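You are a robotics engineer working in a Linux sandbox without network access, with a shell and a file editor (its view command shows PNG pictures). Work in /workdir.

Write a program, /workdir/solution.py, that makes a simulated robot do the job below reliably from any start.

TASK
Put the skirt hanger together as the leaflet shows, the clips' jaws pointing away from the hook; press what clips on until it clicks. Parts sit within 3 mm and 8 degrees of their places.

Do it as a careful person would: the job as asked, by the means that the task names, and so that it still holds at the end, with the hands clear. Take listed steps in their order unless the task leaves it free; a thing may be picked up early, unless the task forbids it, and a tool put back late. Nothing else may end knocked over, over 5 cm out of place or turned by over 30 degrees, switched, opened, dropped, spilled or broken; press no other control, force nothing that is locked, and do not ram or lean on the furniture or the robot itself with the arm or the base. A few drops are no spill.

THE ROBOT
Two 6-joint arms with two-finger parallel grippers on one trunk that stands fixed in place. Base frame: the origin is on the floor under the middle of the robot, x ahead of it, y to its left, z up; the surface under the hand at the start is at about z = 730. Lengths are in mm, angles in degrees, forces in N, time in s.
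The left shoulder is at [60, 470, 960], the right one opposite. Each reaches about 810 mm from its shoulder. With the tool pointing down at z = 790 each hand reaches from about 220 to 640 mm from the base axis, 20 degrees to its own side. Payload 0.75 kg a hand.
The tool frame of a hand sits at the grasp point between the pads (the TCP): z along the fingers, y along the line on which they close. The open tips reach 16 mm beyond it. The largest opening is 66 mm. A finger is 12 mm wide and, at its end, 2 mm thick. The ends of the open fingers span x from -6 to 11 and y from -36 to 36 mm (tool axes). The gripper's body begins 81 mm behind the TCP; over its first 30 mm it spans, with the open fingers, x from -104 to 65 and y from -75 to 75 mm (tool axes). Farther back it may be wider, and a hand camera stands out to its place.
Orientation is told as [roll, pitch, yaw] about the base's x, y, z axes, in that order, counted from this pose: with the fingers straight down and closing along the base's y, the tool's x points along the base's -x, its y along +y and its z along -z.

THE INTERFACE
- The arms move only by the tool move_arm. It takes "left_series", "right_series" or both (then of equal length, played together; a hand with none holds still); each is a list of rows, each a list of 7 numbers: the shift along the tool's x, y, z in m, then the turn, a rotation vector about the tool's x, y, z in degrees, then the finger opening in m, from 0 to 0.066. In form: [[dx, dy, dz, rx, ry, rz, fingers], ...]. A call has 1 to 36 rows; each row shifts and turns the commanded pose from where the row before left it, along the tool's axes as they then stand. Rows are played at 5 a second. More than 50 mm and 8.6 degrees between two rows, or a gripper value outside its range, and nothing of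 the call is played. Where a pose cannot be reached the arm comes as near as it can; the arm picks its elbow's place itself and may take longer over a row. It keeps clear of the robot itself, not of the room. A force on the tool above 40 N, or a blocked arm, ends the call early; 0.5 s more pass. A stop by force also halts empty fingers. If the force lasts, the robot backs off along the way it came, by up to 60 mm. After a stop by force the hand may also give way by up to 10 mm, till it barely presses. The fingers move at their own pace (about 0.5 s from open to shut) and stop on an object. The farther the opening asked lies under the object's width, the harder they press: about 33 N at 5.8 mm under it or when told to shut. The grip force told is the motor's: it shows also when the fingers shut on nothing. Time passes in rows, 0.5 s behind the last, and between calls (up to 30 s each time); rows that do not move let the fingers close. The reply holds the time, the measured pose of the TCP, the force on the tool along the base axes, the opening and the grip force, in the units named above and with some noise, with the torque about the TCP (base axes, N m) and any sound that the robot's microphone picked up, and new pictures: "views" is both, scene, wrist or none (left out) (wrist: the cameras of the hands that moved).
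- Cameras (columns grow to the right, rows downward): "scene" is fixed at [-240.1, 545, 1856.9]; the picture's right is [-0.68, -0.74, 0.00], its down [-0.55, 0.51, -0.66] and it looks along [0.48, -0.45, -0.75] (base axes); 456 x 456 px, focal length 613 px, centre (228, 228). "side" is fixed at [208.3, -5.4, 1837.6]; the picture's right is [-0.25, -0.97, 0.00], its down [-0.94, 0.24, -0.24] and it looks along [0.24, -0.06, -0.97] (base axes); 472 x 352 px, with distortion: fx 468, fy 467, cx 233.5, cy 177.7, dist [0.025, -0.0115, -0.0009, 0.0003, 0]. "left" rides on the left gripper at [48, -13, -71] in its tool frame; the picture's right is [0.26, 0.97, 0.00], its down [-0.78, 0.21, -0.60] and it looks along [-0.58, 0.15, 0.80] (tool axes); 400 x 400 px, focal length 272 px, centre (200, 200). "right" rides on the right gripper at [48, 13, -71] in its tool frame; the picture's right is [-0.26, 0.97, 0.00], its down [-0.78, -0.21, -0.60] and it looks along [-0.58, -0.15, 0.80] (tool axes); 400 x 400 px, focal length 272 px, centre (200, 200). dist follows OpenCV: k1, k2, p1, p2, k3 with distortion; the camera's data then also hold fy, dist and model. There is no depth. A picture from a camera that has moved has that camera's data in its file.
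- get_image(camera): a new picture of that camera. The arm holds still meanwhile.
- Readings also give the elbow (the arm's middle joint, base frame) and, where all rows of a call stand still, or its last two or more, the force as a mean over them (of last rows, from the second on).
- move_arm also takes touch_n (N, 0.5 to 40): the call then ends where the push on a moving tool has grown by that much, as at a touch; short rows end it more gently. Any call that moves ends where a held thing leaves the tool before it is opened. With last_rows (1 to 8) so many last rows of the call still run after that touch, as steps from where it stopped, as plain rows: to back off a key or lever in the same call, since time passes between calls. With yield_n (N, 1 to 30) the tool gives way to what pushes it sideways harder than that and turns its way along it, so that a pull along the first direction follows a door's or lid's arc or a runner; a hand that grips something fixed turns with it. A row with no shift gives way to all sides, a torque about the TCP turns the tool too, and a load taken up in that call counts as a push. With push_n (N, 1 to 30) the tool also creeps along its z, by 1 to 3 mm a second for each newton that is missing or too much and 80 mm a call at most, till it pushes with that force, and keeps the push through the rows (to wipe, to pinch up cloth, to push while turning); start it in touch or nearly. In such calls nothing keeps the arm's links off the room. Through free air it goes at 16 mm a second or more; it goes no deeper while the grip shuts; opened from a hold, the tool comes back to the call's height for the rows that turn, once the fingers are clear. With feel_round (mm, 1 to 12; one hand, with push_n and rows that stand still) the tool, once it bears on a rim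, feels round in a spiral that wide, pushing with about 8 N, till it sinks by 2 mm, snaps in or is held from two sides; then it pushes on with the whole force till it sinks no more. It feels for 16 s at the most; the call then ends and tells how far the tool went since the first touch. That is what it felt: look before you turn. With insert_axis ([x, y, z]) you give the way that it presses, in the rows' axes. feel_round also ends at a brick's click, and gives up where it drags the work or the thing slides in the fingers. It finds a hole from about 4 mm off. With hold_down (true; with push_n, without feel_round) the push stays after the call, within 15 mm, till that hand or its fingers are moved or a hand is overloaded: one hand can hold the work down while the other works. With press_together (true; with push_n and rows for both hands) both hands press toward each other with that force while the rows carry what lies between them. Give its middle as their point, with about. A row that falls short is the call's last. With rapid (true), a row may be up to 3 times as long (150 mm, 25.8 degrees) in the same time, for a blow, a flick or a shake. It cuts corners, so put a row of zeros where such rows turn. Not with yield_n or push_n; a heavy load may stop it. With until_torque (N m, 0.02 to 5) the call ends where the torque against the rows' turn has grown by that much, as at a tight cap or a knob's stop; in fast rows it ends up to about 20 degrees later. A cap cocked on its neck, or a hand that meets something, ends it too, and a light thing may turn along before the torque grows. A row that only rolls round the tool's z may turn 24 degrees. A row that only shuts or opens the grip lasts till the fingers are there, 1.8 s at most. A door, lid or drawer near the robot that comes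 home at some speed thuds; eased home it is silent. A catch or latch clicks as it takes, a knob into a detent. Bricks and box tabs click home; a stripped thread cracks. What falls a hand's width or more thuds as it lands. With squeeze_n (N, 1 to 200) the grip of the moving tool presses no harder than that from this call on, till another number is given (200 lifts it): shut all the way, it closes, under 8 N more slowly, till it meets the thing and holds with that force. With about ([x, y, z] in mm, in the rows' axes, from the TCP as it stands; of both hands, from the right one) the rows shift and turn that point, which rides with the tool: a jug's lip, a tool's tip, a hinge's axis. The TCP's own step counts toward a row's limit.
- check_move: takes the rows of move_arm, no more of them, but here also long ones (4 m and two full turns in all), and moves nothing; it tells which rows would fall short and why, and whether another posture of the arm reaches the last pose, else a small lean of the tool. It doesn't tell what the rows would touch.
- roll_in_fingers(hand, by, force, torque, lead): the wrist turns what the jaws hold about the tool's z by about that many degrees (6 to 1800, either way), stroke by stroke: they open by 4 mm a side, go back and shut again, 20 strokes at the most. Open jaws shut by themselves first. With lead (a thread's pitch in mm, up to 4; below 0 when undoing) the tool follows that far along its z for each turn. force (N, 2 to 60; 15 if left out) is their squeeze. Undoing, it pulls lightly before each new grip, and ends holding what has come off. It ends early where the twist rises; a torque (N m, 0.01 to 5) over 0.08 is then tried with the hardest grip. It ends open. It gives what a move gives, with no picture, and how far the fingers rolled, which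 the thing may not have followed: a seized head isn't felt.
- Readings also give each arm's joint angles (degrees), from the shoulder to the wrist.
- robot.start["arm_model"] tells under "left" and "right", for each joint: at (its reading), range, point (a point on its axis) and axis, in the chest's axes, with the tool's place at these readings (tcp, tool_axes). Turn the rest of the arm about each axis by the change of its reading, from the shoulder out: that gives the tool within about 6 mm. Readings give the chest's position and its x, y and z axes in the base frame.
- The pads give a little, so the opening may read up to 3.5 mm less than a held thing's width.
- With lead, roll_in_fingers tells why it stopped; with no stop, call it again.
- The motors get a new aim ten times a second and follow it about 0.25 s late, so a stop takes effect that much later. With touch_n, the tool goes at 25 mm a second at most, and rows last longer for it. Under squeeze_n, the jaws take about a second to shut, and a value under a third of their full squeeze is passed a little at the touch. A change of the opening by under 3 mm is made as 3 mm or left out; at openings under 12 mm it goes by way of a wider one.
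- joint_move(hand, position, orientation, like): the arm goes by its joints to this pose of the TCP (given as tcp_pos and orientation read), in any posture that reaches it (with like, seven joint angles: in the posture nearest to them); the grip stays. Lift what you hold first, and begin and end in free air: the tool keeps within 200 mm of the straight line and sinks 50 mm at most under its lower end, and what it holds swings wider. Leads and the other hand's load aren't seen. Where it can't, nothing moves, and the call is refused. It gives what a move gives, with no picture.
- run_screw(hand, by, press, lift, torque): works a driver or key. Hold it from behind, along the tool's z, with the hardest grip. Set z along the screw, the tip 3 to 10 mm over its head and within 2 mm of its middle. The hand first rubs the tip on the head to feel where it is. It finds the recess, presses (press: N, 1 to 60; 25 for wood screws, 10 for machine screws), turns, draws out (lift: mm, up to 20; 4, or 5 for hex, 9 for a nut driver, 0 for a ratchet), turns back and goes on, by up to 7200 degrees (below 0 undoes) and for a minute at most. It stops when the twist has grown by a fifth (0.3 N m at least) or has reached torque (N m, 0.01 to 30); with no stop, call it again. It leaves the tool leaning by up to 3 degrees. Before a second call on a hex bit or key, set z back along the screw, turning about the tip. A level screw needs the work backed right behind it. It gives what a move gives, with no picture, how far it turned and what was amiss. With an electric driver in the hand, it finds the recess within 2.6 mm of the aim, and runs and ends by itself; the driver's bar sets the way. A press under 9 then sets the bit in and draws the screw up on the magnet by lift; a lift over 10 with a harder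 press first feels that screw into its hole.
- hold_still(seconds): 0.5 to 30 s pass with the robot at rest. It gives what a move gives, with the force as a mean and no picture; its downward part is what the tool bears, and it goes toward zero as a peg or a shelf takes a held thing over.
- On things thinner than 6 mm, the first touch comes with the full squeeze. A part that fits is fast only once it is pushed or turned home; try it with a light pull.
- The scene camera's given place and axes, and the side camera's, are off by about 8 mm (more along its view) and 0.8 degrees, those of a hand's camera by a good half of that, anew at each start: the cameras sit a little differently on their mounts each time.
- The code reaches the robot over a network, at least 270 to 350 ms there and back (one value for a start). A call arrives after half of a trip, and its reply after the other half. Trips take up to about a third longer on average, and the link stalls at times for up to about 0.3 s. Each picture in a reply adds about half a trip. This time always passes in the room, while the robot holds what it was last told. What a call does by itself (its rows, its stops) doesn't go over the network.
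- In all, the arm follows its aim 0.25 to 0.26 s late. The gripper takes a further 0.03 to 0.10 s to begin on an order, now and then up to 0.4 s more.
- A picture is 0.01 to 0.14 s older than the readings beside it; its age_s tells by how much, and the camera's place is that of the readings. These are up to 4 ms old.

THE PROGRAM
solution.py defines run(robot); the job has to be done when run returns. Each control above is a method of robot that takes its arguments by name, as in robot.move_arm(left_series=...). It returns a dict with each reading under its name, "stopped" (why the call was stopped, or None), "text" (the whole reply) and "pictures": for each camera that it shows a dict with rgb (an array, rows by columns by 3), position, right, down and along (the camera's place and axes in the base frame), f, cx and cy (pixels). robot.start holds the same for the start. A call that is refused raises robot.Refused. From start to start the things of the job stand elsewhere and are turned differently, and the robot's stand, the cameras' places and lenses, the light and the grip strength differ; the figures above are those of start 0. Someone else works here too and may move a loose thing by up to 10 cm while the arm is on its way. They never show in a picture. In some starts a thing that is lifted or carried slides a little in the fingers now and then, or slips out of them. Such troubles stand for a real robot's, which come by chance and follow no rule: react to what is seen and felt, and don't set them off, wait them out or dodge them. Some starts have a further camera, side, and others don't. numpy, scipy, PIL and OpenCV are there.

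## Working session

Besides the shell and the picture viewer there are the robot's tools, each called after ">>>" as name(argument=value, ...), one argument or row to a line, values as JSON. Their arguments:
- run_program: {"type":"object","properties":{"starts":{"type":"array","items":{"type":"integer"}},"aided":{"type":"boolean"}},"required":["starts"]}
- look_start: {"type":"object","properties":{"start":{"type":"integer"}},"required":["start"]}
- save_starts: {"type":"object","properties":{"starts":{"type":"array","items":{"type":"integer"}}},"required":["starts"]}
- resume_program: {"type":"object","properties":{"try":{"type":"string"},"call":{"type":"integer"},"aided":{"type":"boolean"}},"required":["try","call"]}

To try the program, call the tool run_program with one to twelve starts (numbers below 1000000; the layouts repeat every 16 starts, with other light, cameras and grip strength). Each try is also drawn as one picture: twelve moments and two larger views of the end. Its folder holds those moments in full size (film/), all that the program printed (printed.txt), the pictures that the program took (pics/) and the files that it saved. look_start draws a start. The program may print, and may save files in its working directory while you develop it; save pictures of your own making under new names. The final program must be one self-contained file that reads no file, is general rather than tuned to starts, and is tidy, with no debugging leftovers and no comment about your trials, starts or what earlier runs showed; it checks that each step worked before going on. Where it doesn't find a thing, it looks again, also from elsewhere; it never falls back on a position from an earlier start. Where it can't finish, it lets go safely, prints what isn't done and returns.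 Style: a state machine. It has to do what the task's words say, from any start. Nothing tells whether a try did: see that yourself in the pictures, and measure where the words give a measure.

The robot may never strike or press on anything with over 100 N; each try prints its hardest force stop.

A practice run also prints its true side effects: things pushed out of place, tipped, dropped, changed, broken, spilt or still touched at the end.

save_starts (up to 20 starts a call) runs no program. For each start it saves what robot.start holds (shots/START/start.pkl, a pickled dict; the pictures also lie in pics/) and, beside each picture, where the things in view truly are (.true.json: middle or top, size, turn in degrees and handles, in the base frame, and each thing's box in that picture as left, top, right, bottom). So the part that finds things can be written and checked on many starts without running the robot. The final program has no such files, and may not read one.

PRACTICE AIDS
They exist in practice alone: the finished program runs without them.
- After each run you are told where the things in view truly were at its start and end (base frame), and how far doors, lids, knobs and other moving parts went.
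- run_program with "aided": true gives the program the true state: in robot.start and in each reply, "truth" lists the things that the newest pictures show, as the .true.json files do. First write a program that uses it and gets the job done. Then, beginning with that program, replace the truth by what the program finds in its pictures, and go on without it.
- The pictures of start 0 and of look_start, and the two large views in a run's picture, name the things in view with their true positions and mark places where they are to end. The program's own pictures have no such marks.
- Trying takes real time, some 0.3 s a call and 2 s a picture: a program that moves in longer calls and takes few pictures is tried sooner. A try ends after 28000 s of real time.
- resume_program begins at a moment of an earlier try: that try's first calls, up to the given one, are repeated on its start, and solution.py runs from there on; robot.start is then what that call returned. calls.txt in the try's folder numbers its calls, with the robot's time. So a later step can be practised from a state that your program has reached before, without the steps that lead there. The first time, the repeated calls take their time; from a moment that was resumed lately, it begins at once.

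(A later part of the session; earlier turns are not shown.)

View /workdir/v/ends_072.png

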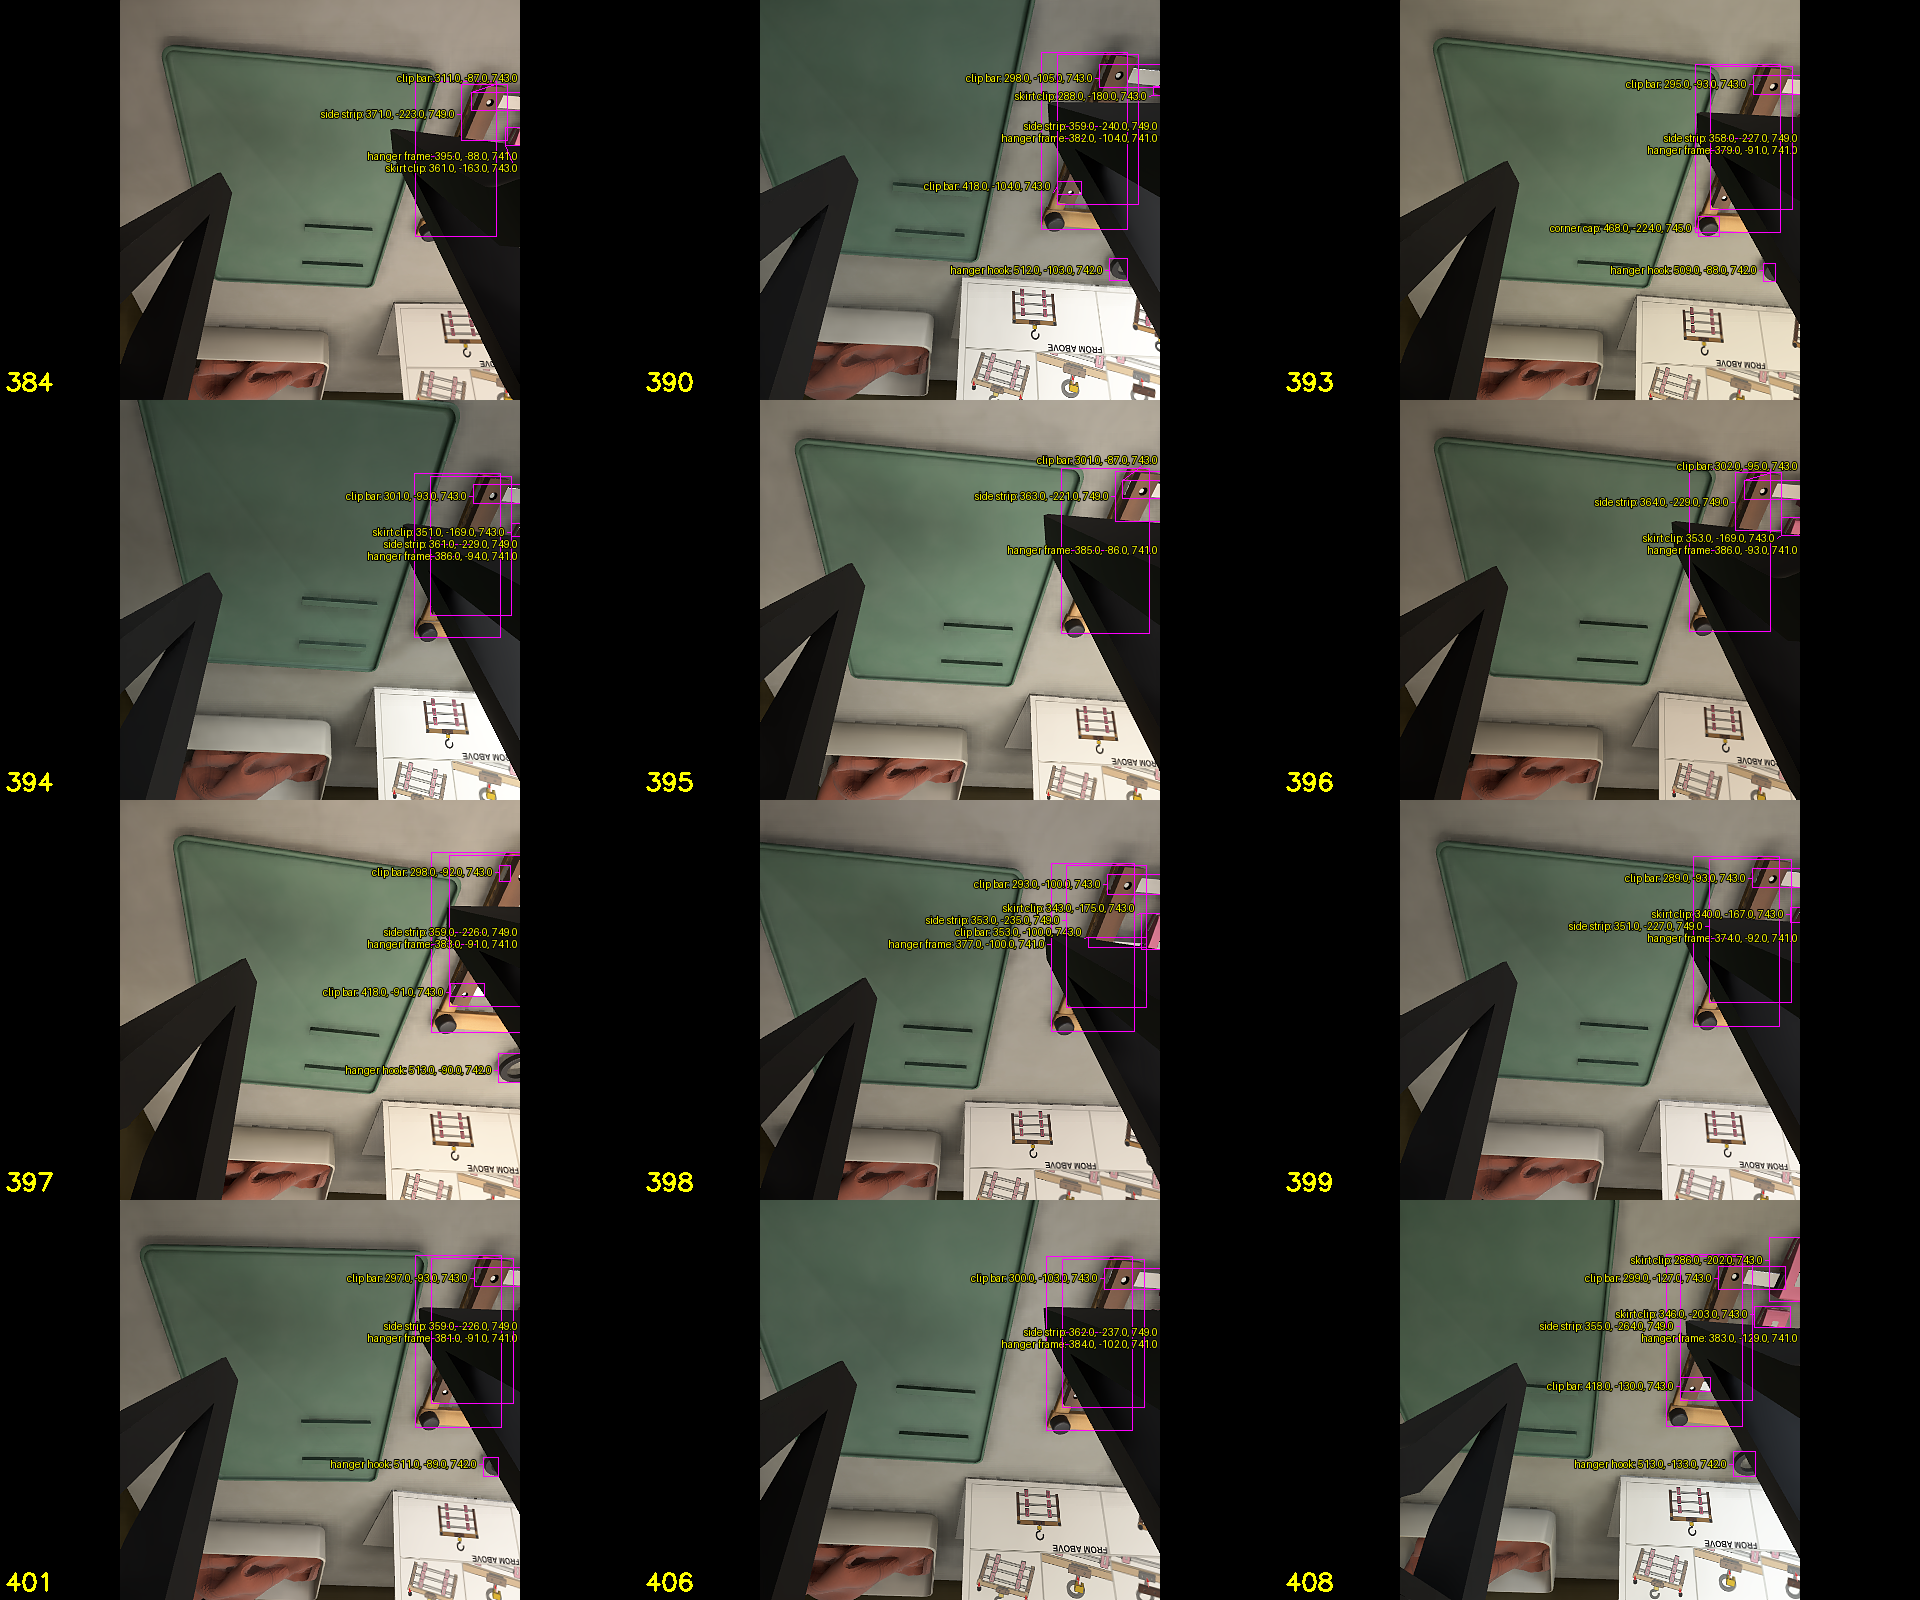

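```bash
cd /workdir && python3 -c "
import cv2,glob,numpy as np
T=[];U=[]
for r in sorted(glob.glob('runs/072_*')):
    im=cv2.imread(r+'/film/'+sorted(__import__('os').listdir(r+'/film'))[-1])
    cv2.putText(im,r[-3:],(5,390),0,0.8,(0,255,255),2)
    T.append(im)
    P=sorted(glob.glob(r+'/pics/*_left.png'),key=lambda p:int(p.split('/')[-1].split('_')[0]))
    u=cv2.imread(P[-1]); cv2.putText(u,r[-3:]+' '+P[-1].split('/')[-1],(5,390),0,0.6,(0,255,255),2)
    U.append(u)
cv2.imwrite('v/ends_072_film.png',np.vstack([np.hstack(T[i:i+3]) for i in range(0,12,3)]))
cv2.imwrite('v/ends_072_left.png',np.vstack([np.hstack(U[i:i+4]) for i in range(0,12,4)]))
"
```

```text
(no output)
```

View /workdir/v/ends_072_film.png

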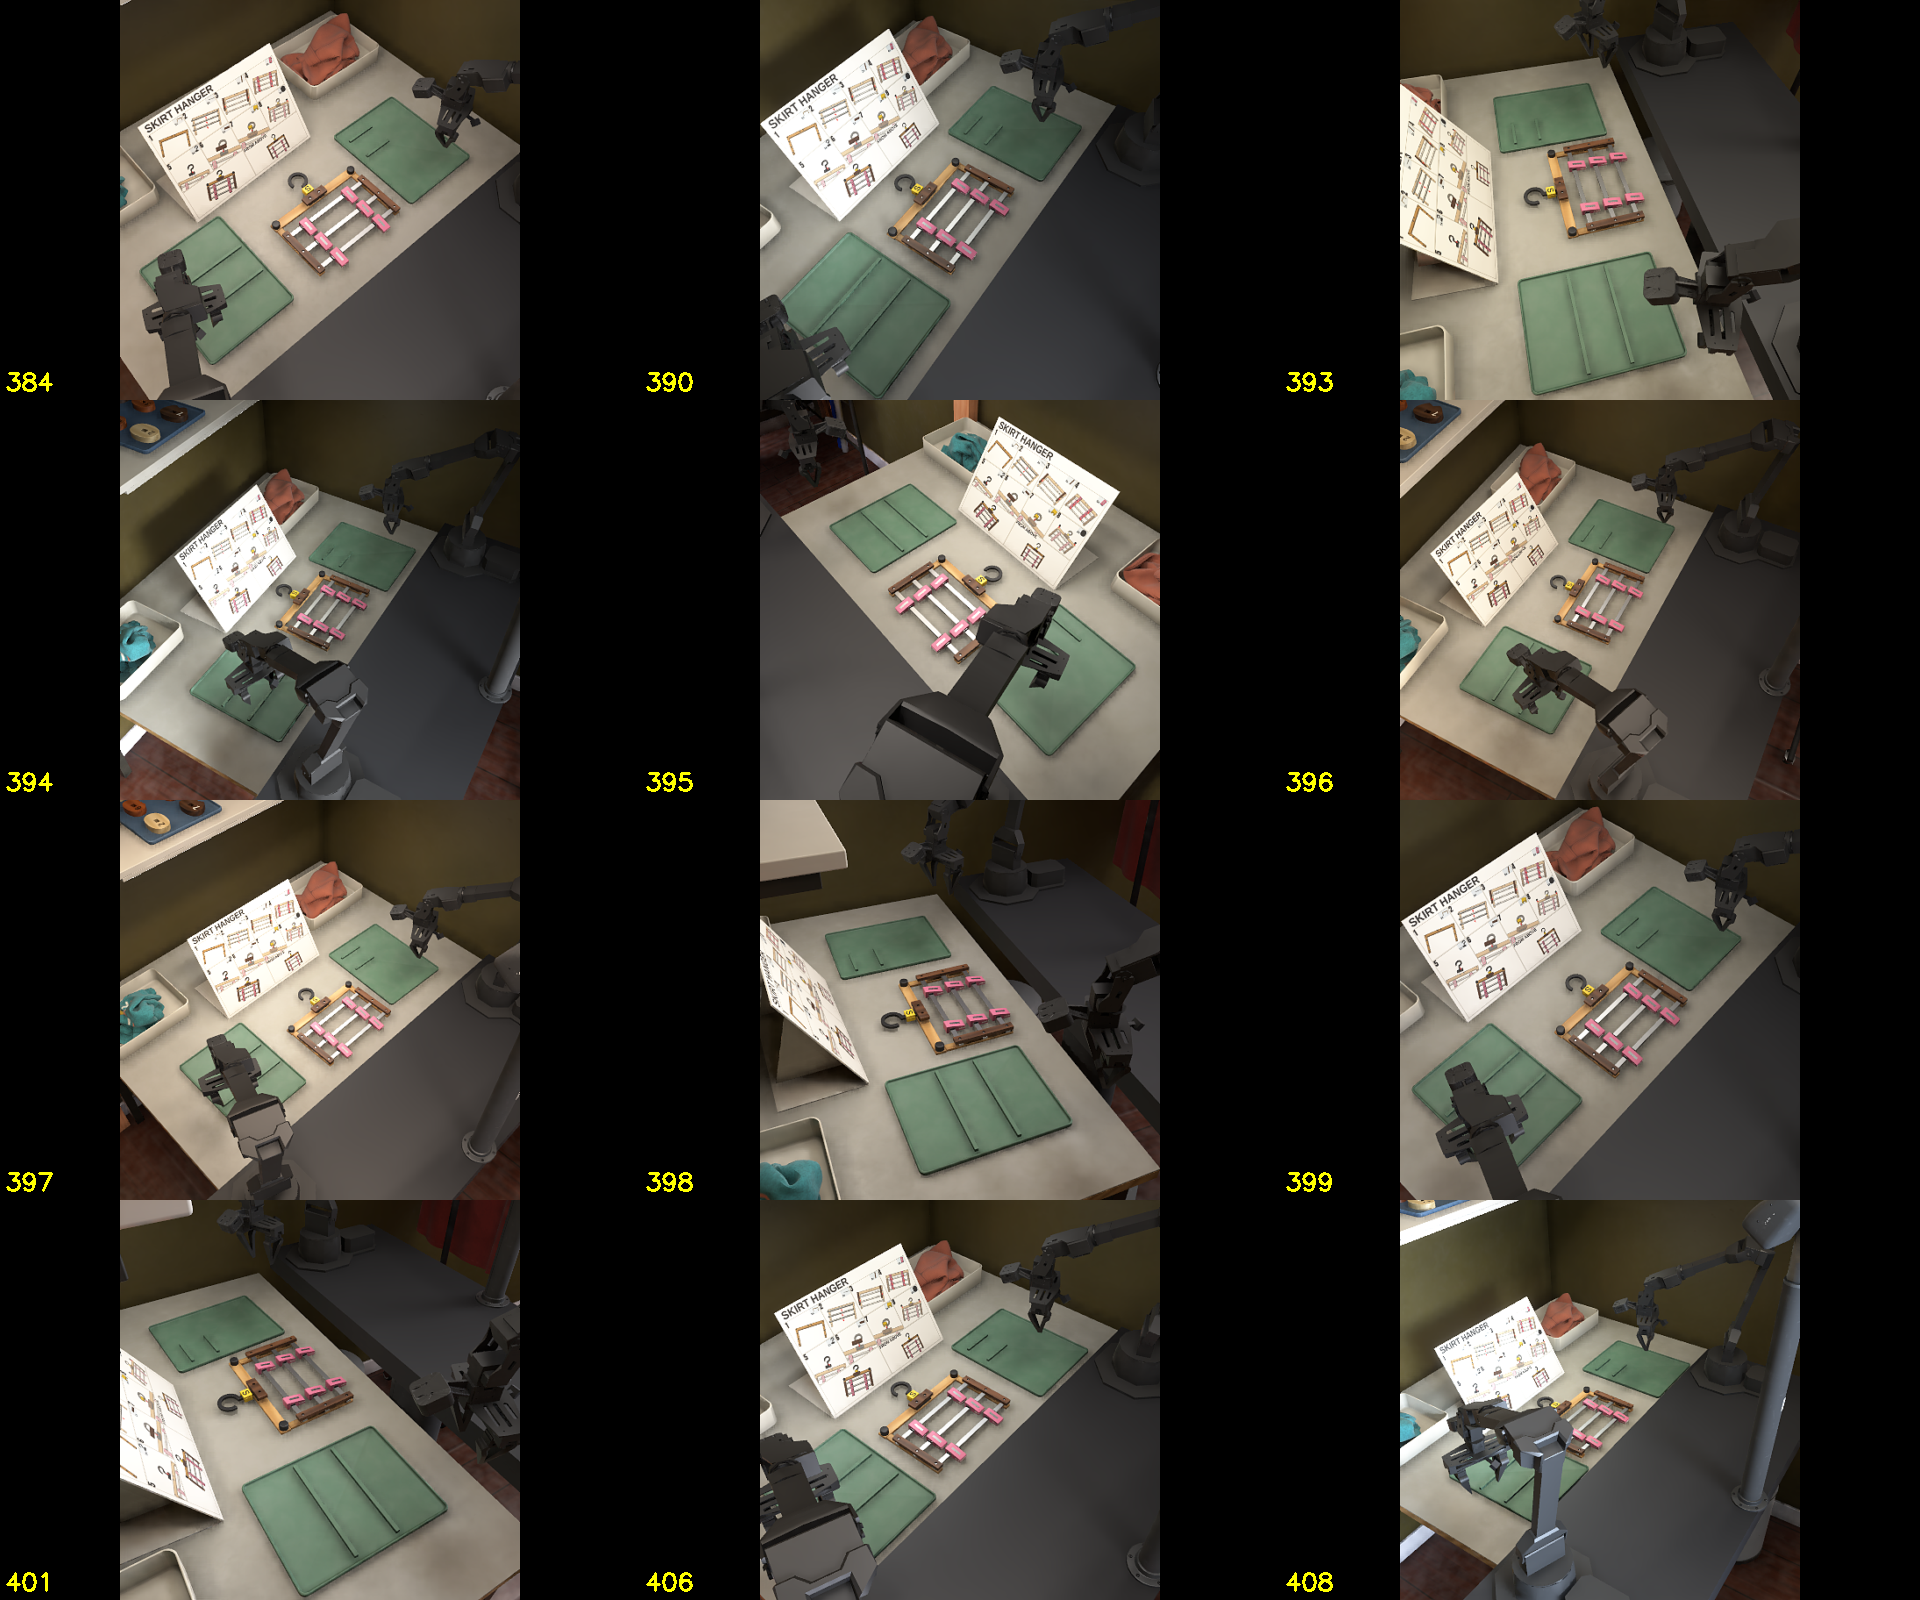

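View /workdir/v/ends_072_left.png

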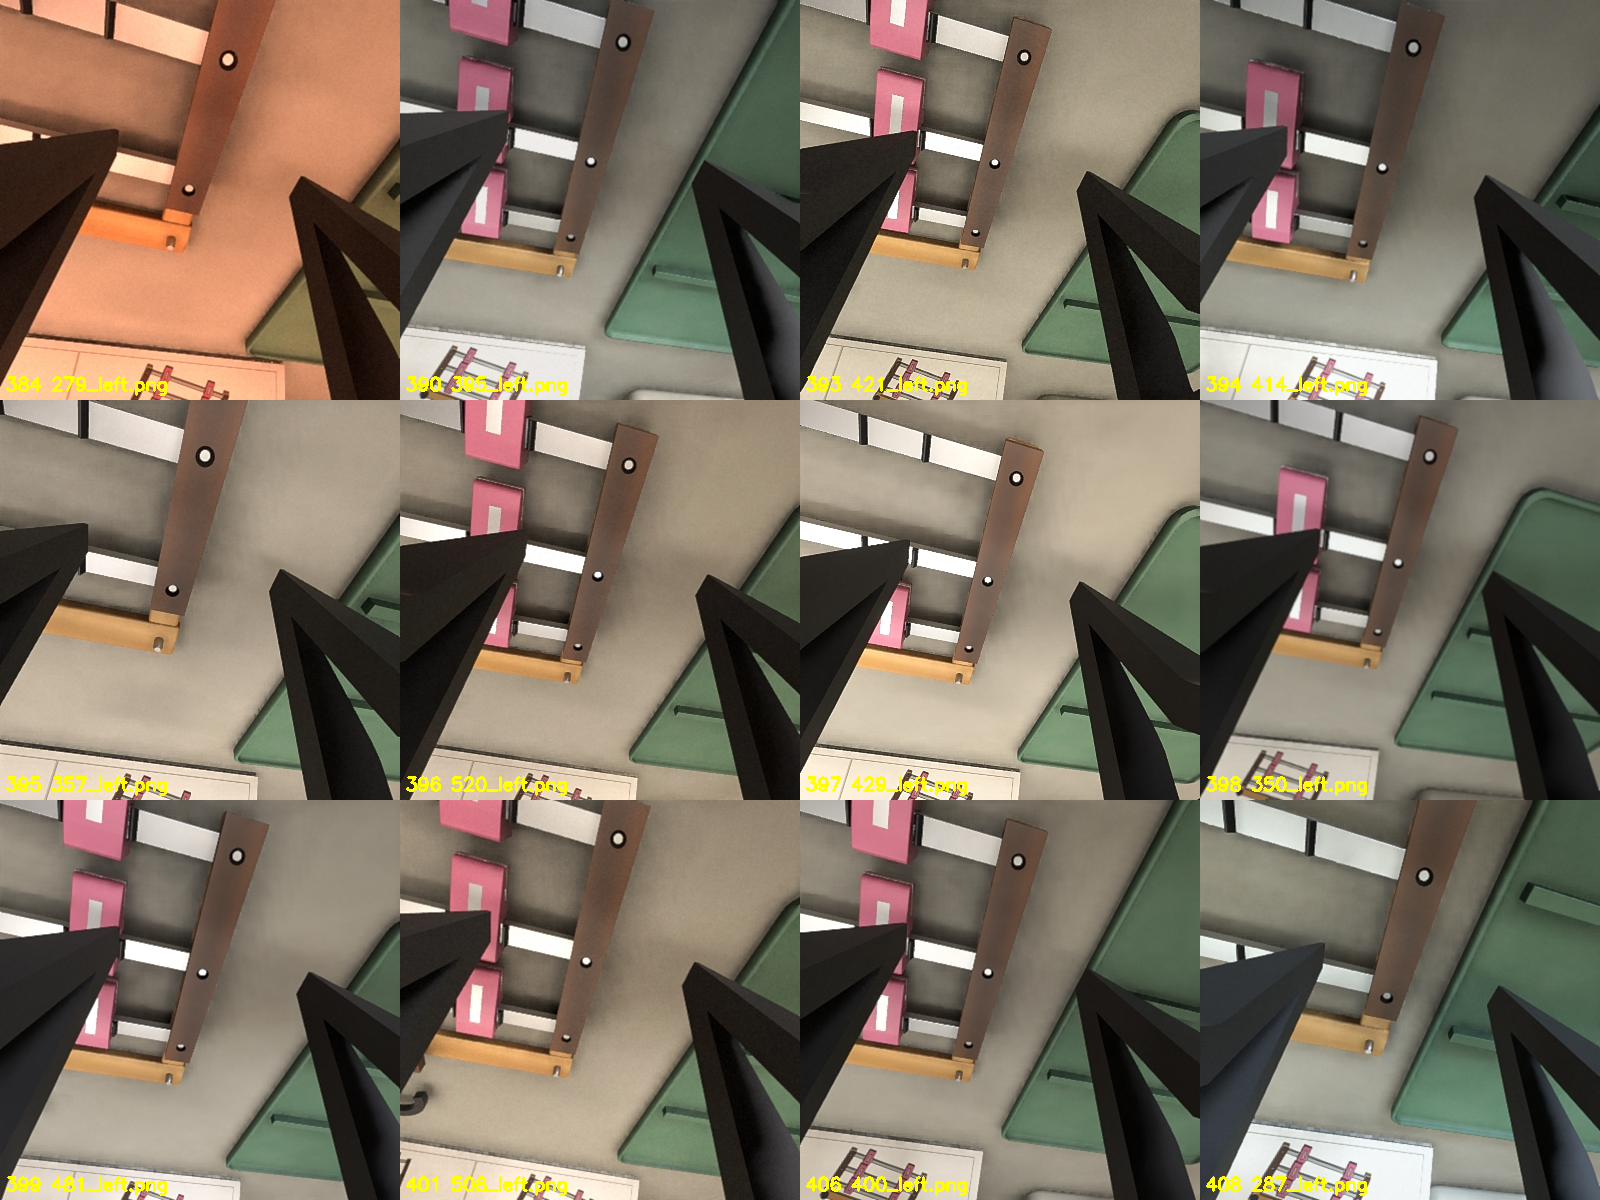

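```bash
cd /workdir && python3 -c "
import cv2,glob,numpy as np
r='runs/072_start408'
P=sorted(glob.glob(r+'/pics/*_right.png'),key=lambda p:int(p.split('/')[-1].split('_')[0]))[-12:]
U=[]
for p in P:
    u=cv2.imread(p); cv2.putText(u,p.split('/')[-1],(5,390),0,0.6,(0,255,255),2); U.append(u)
cv2.imwrite('v/caps_408.png',np.vstack([np.hstack(U[i:i+4]) for i in range(0,12,4)]))
"; tail -n 50 runs/072_start408/calls.txt | cut -c1-170 | grep -n -i click
```

```text
(no output)
```

View /workdir/v/caps_408.png

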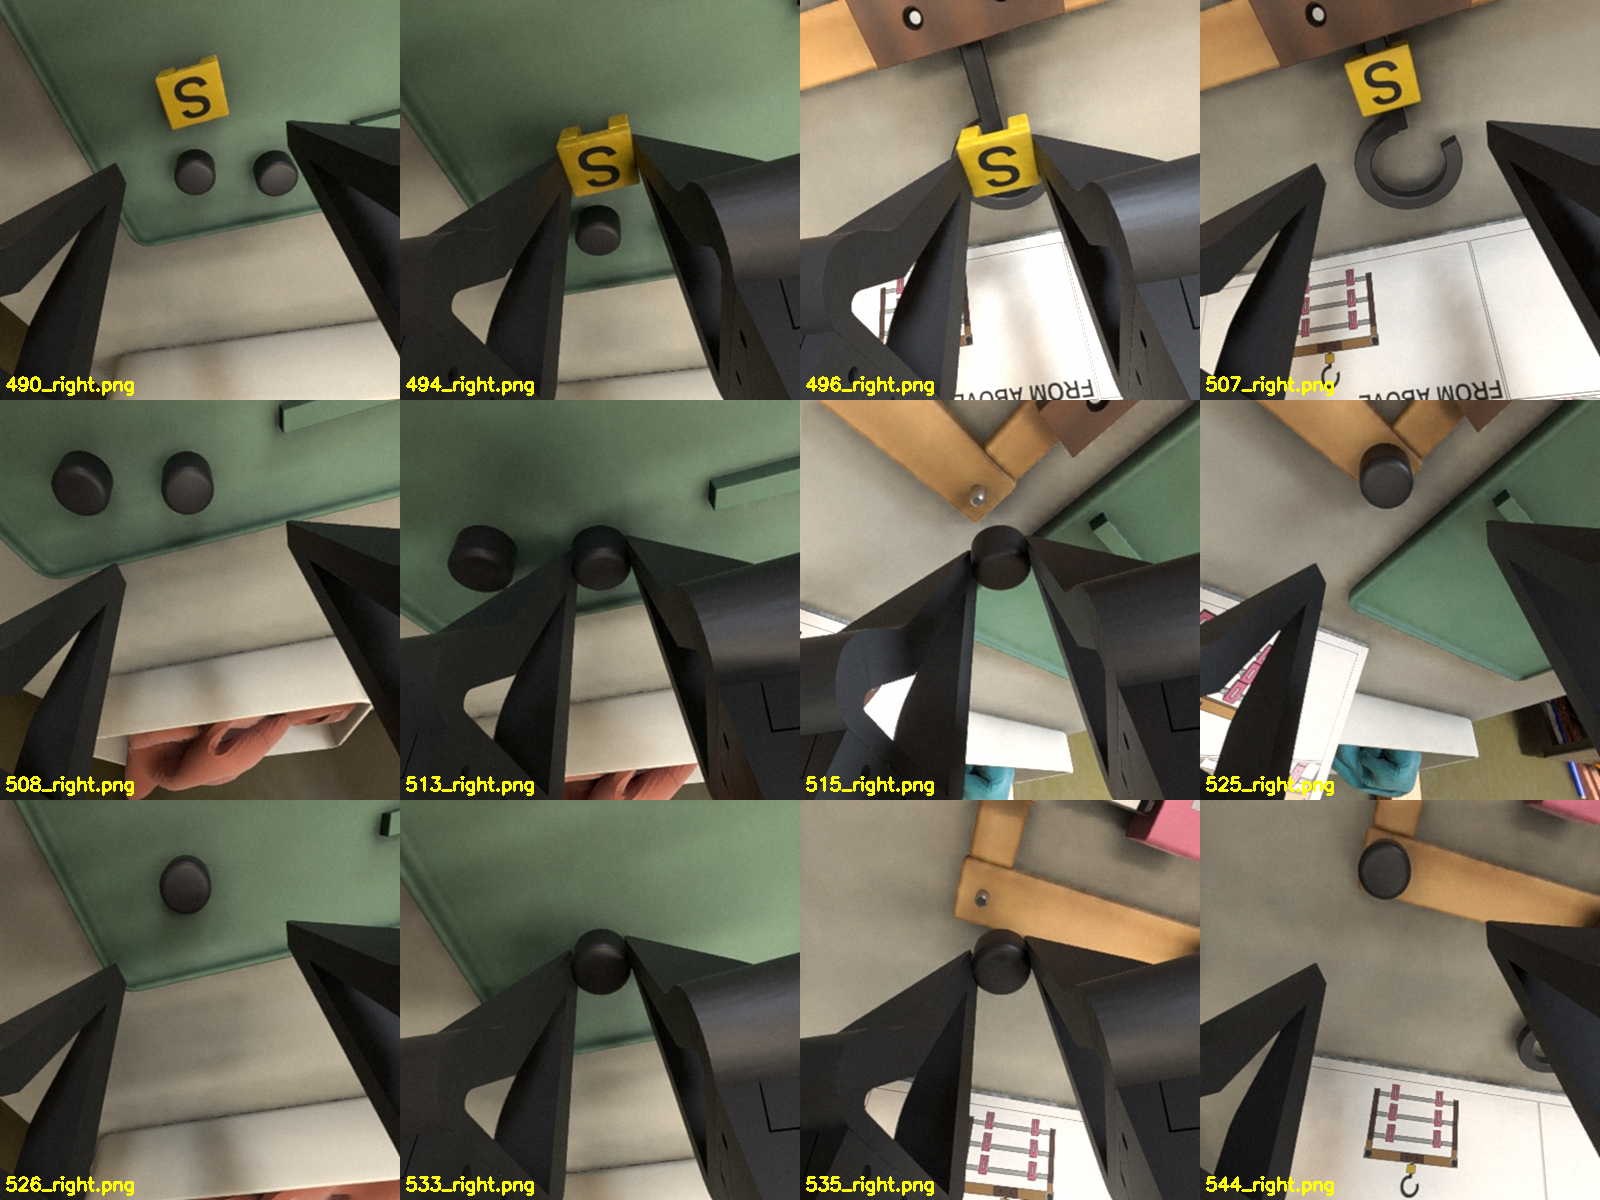

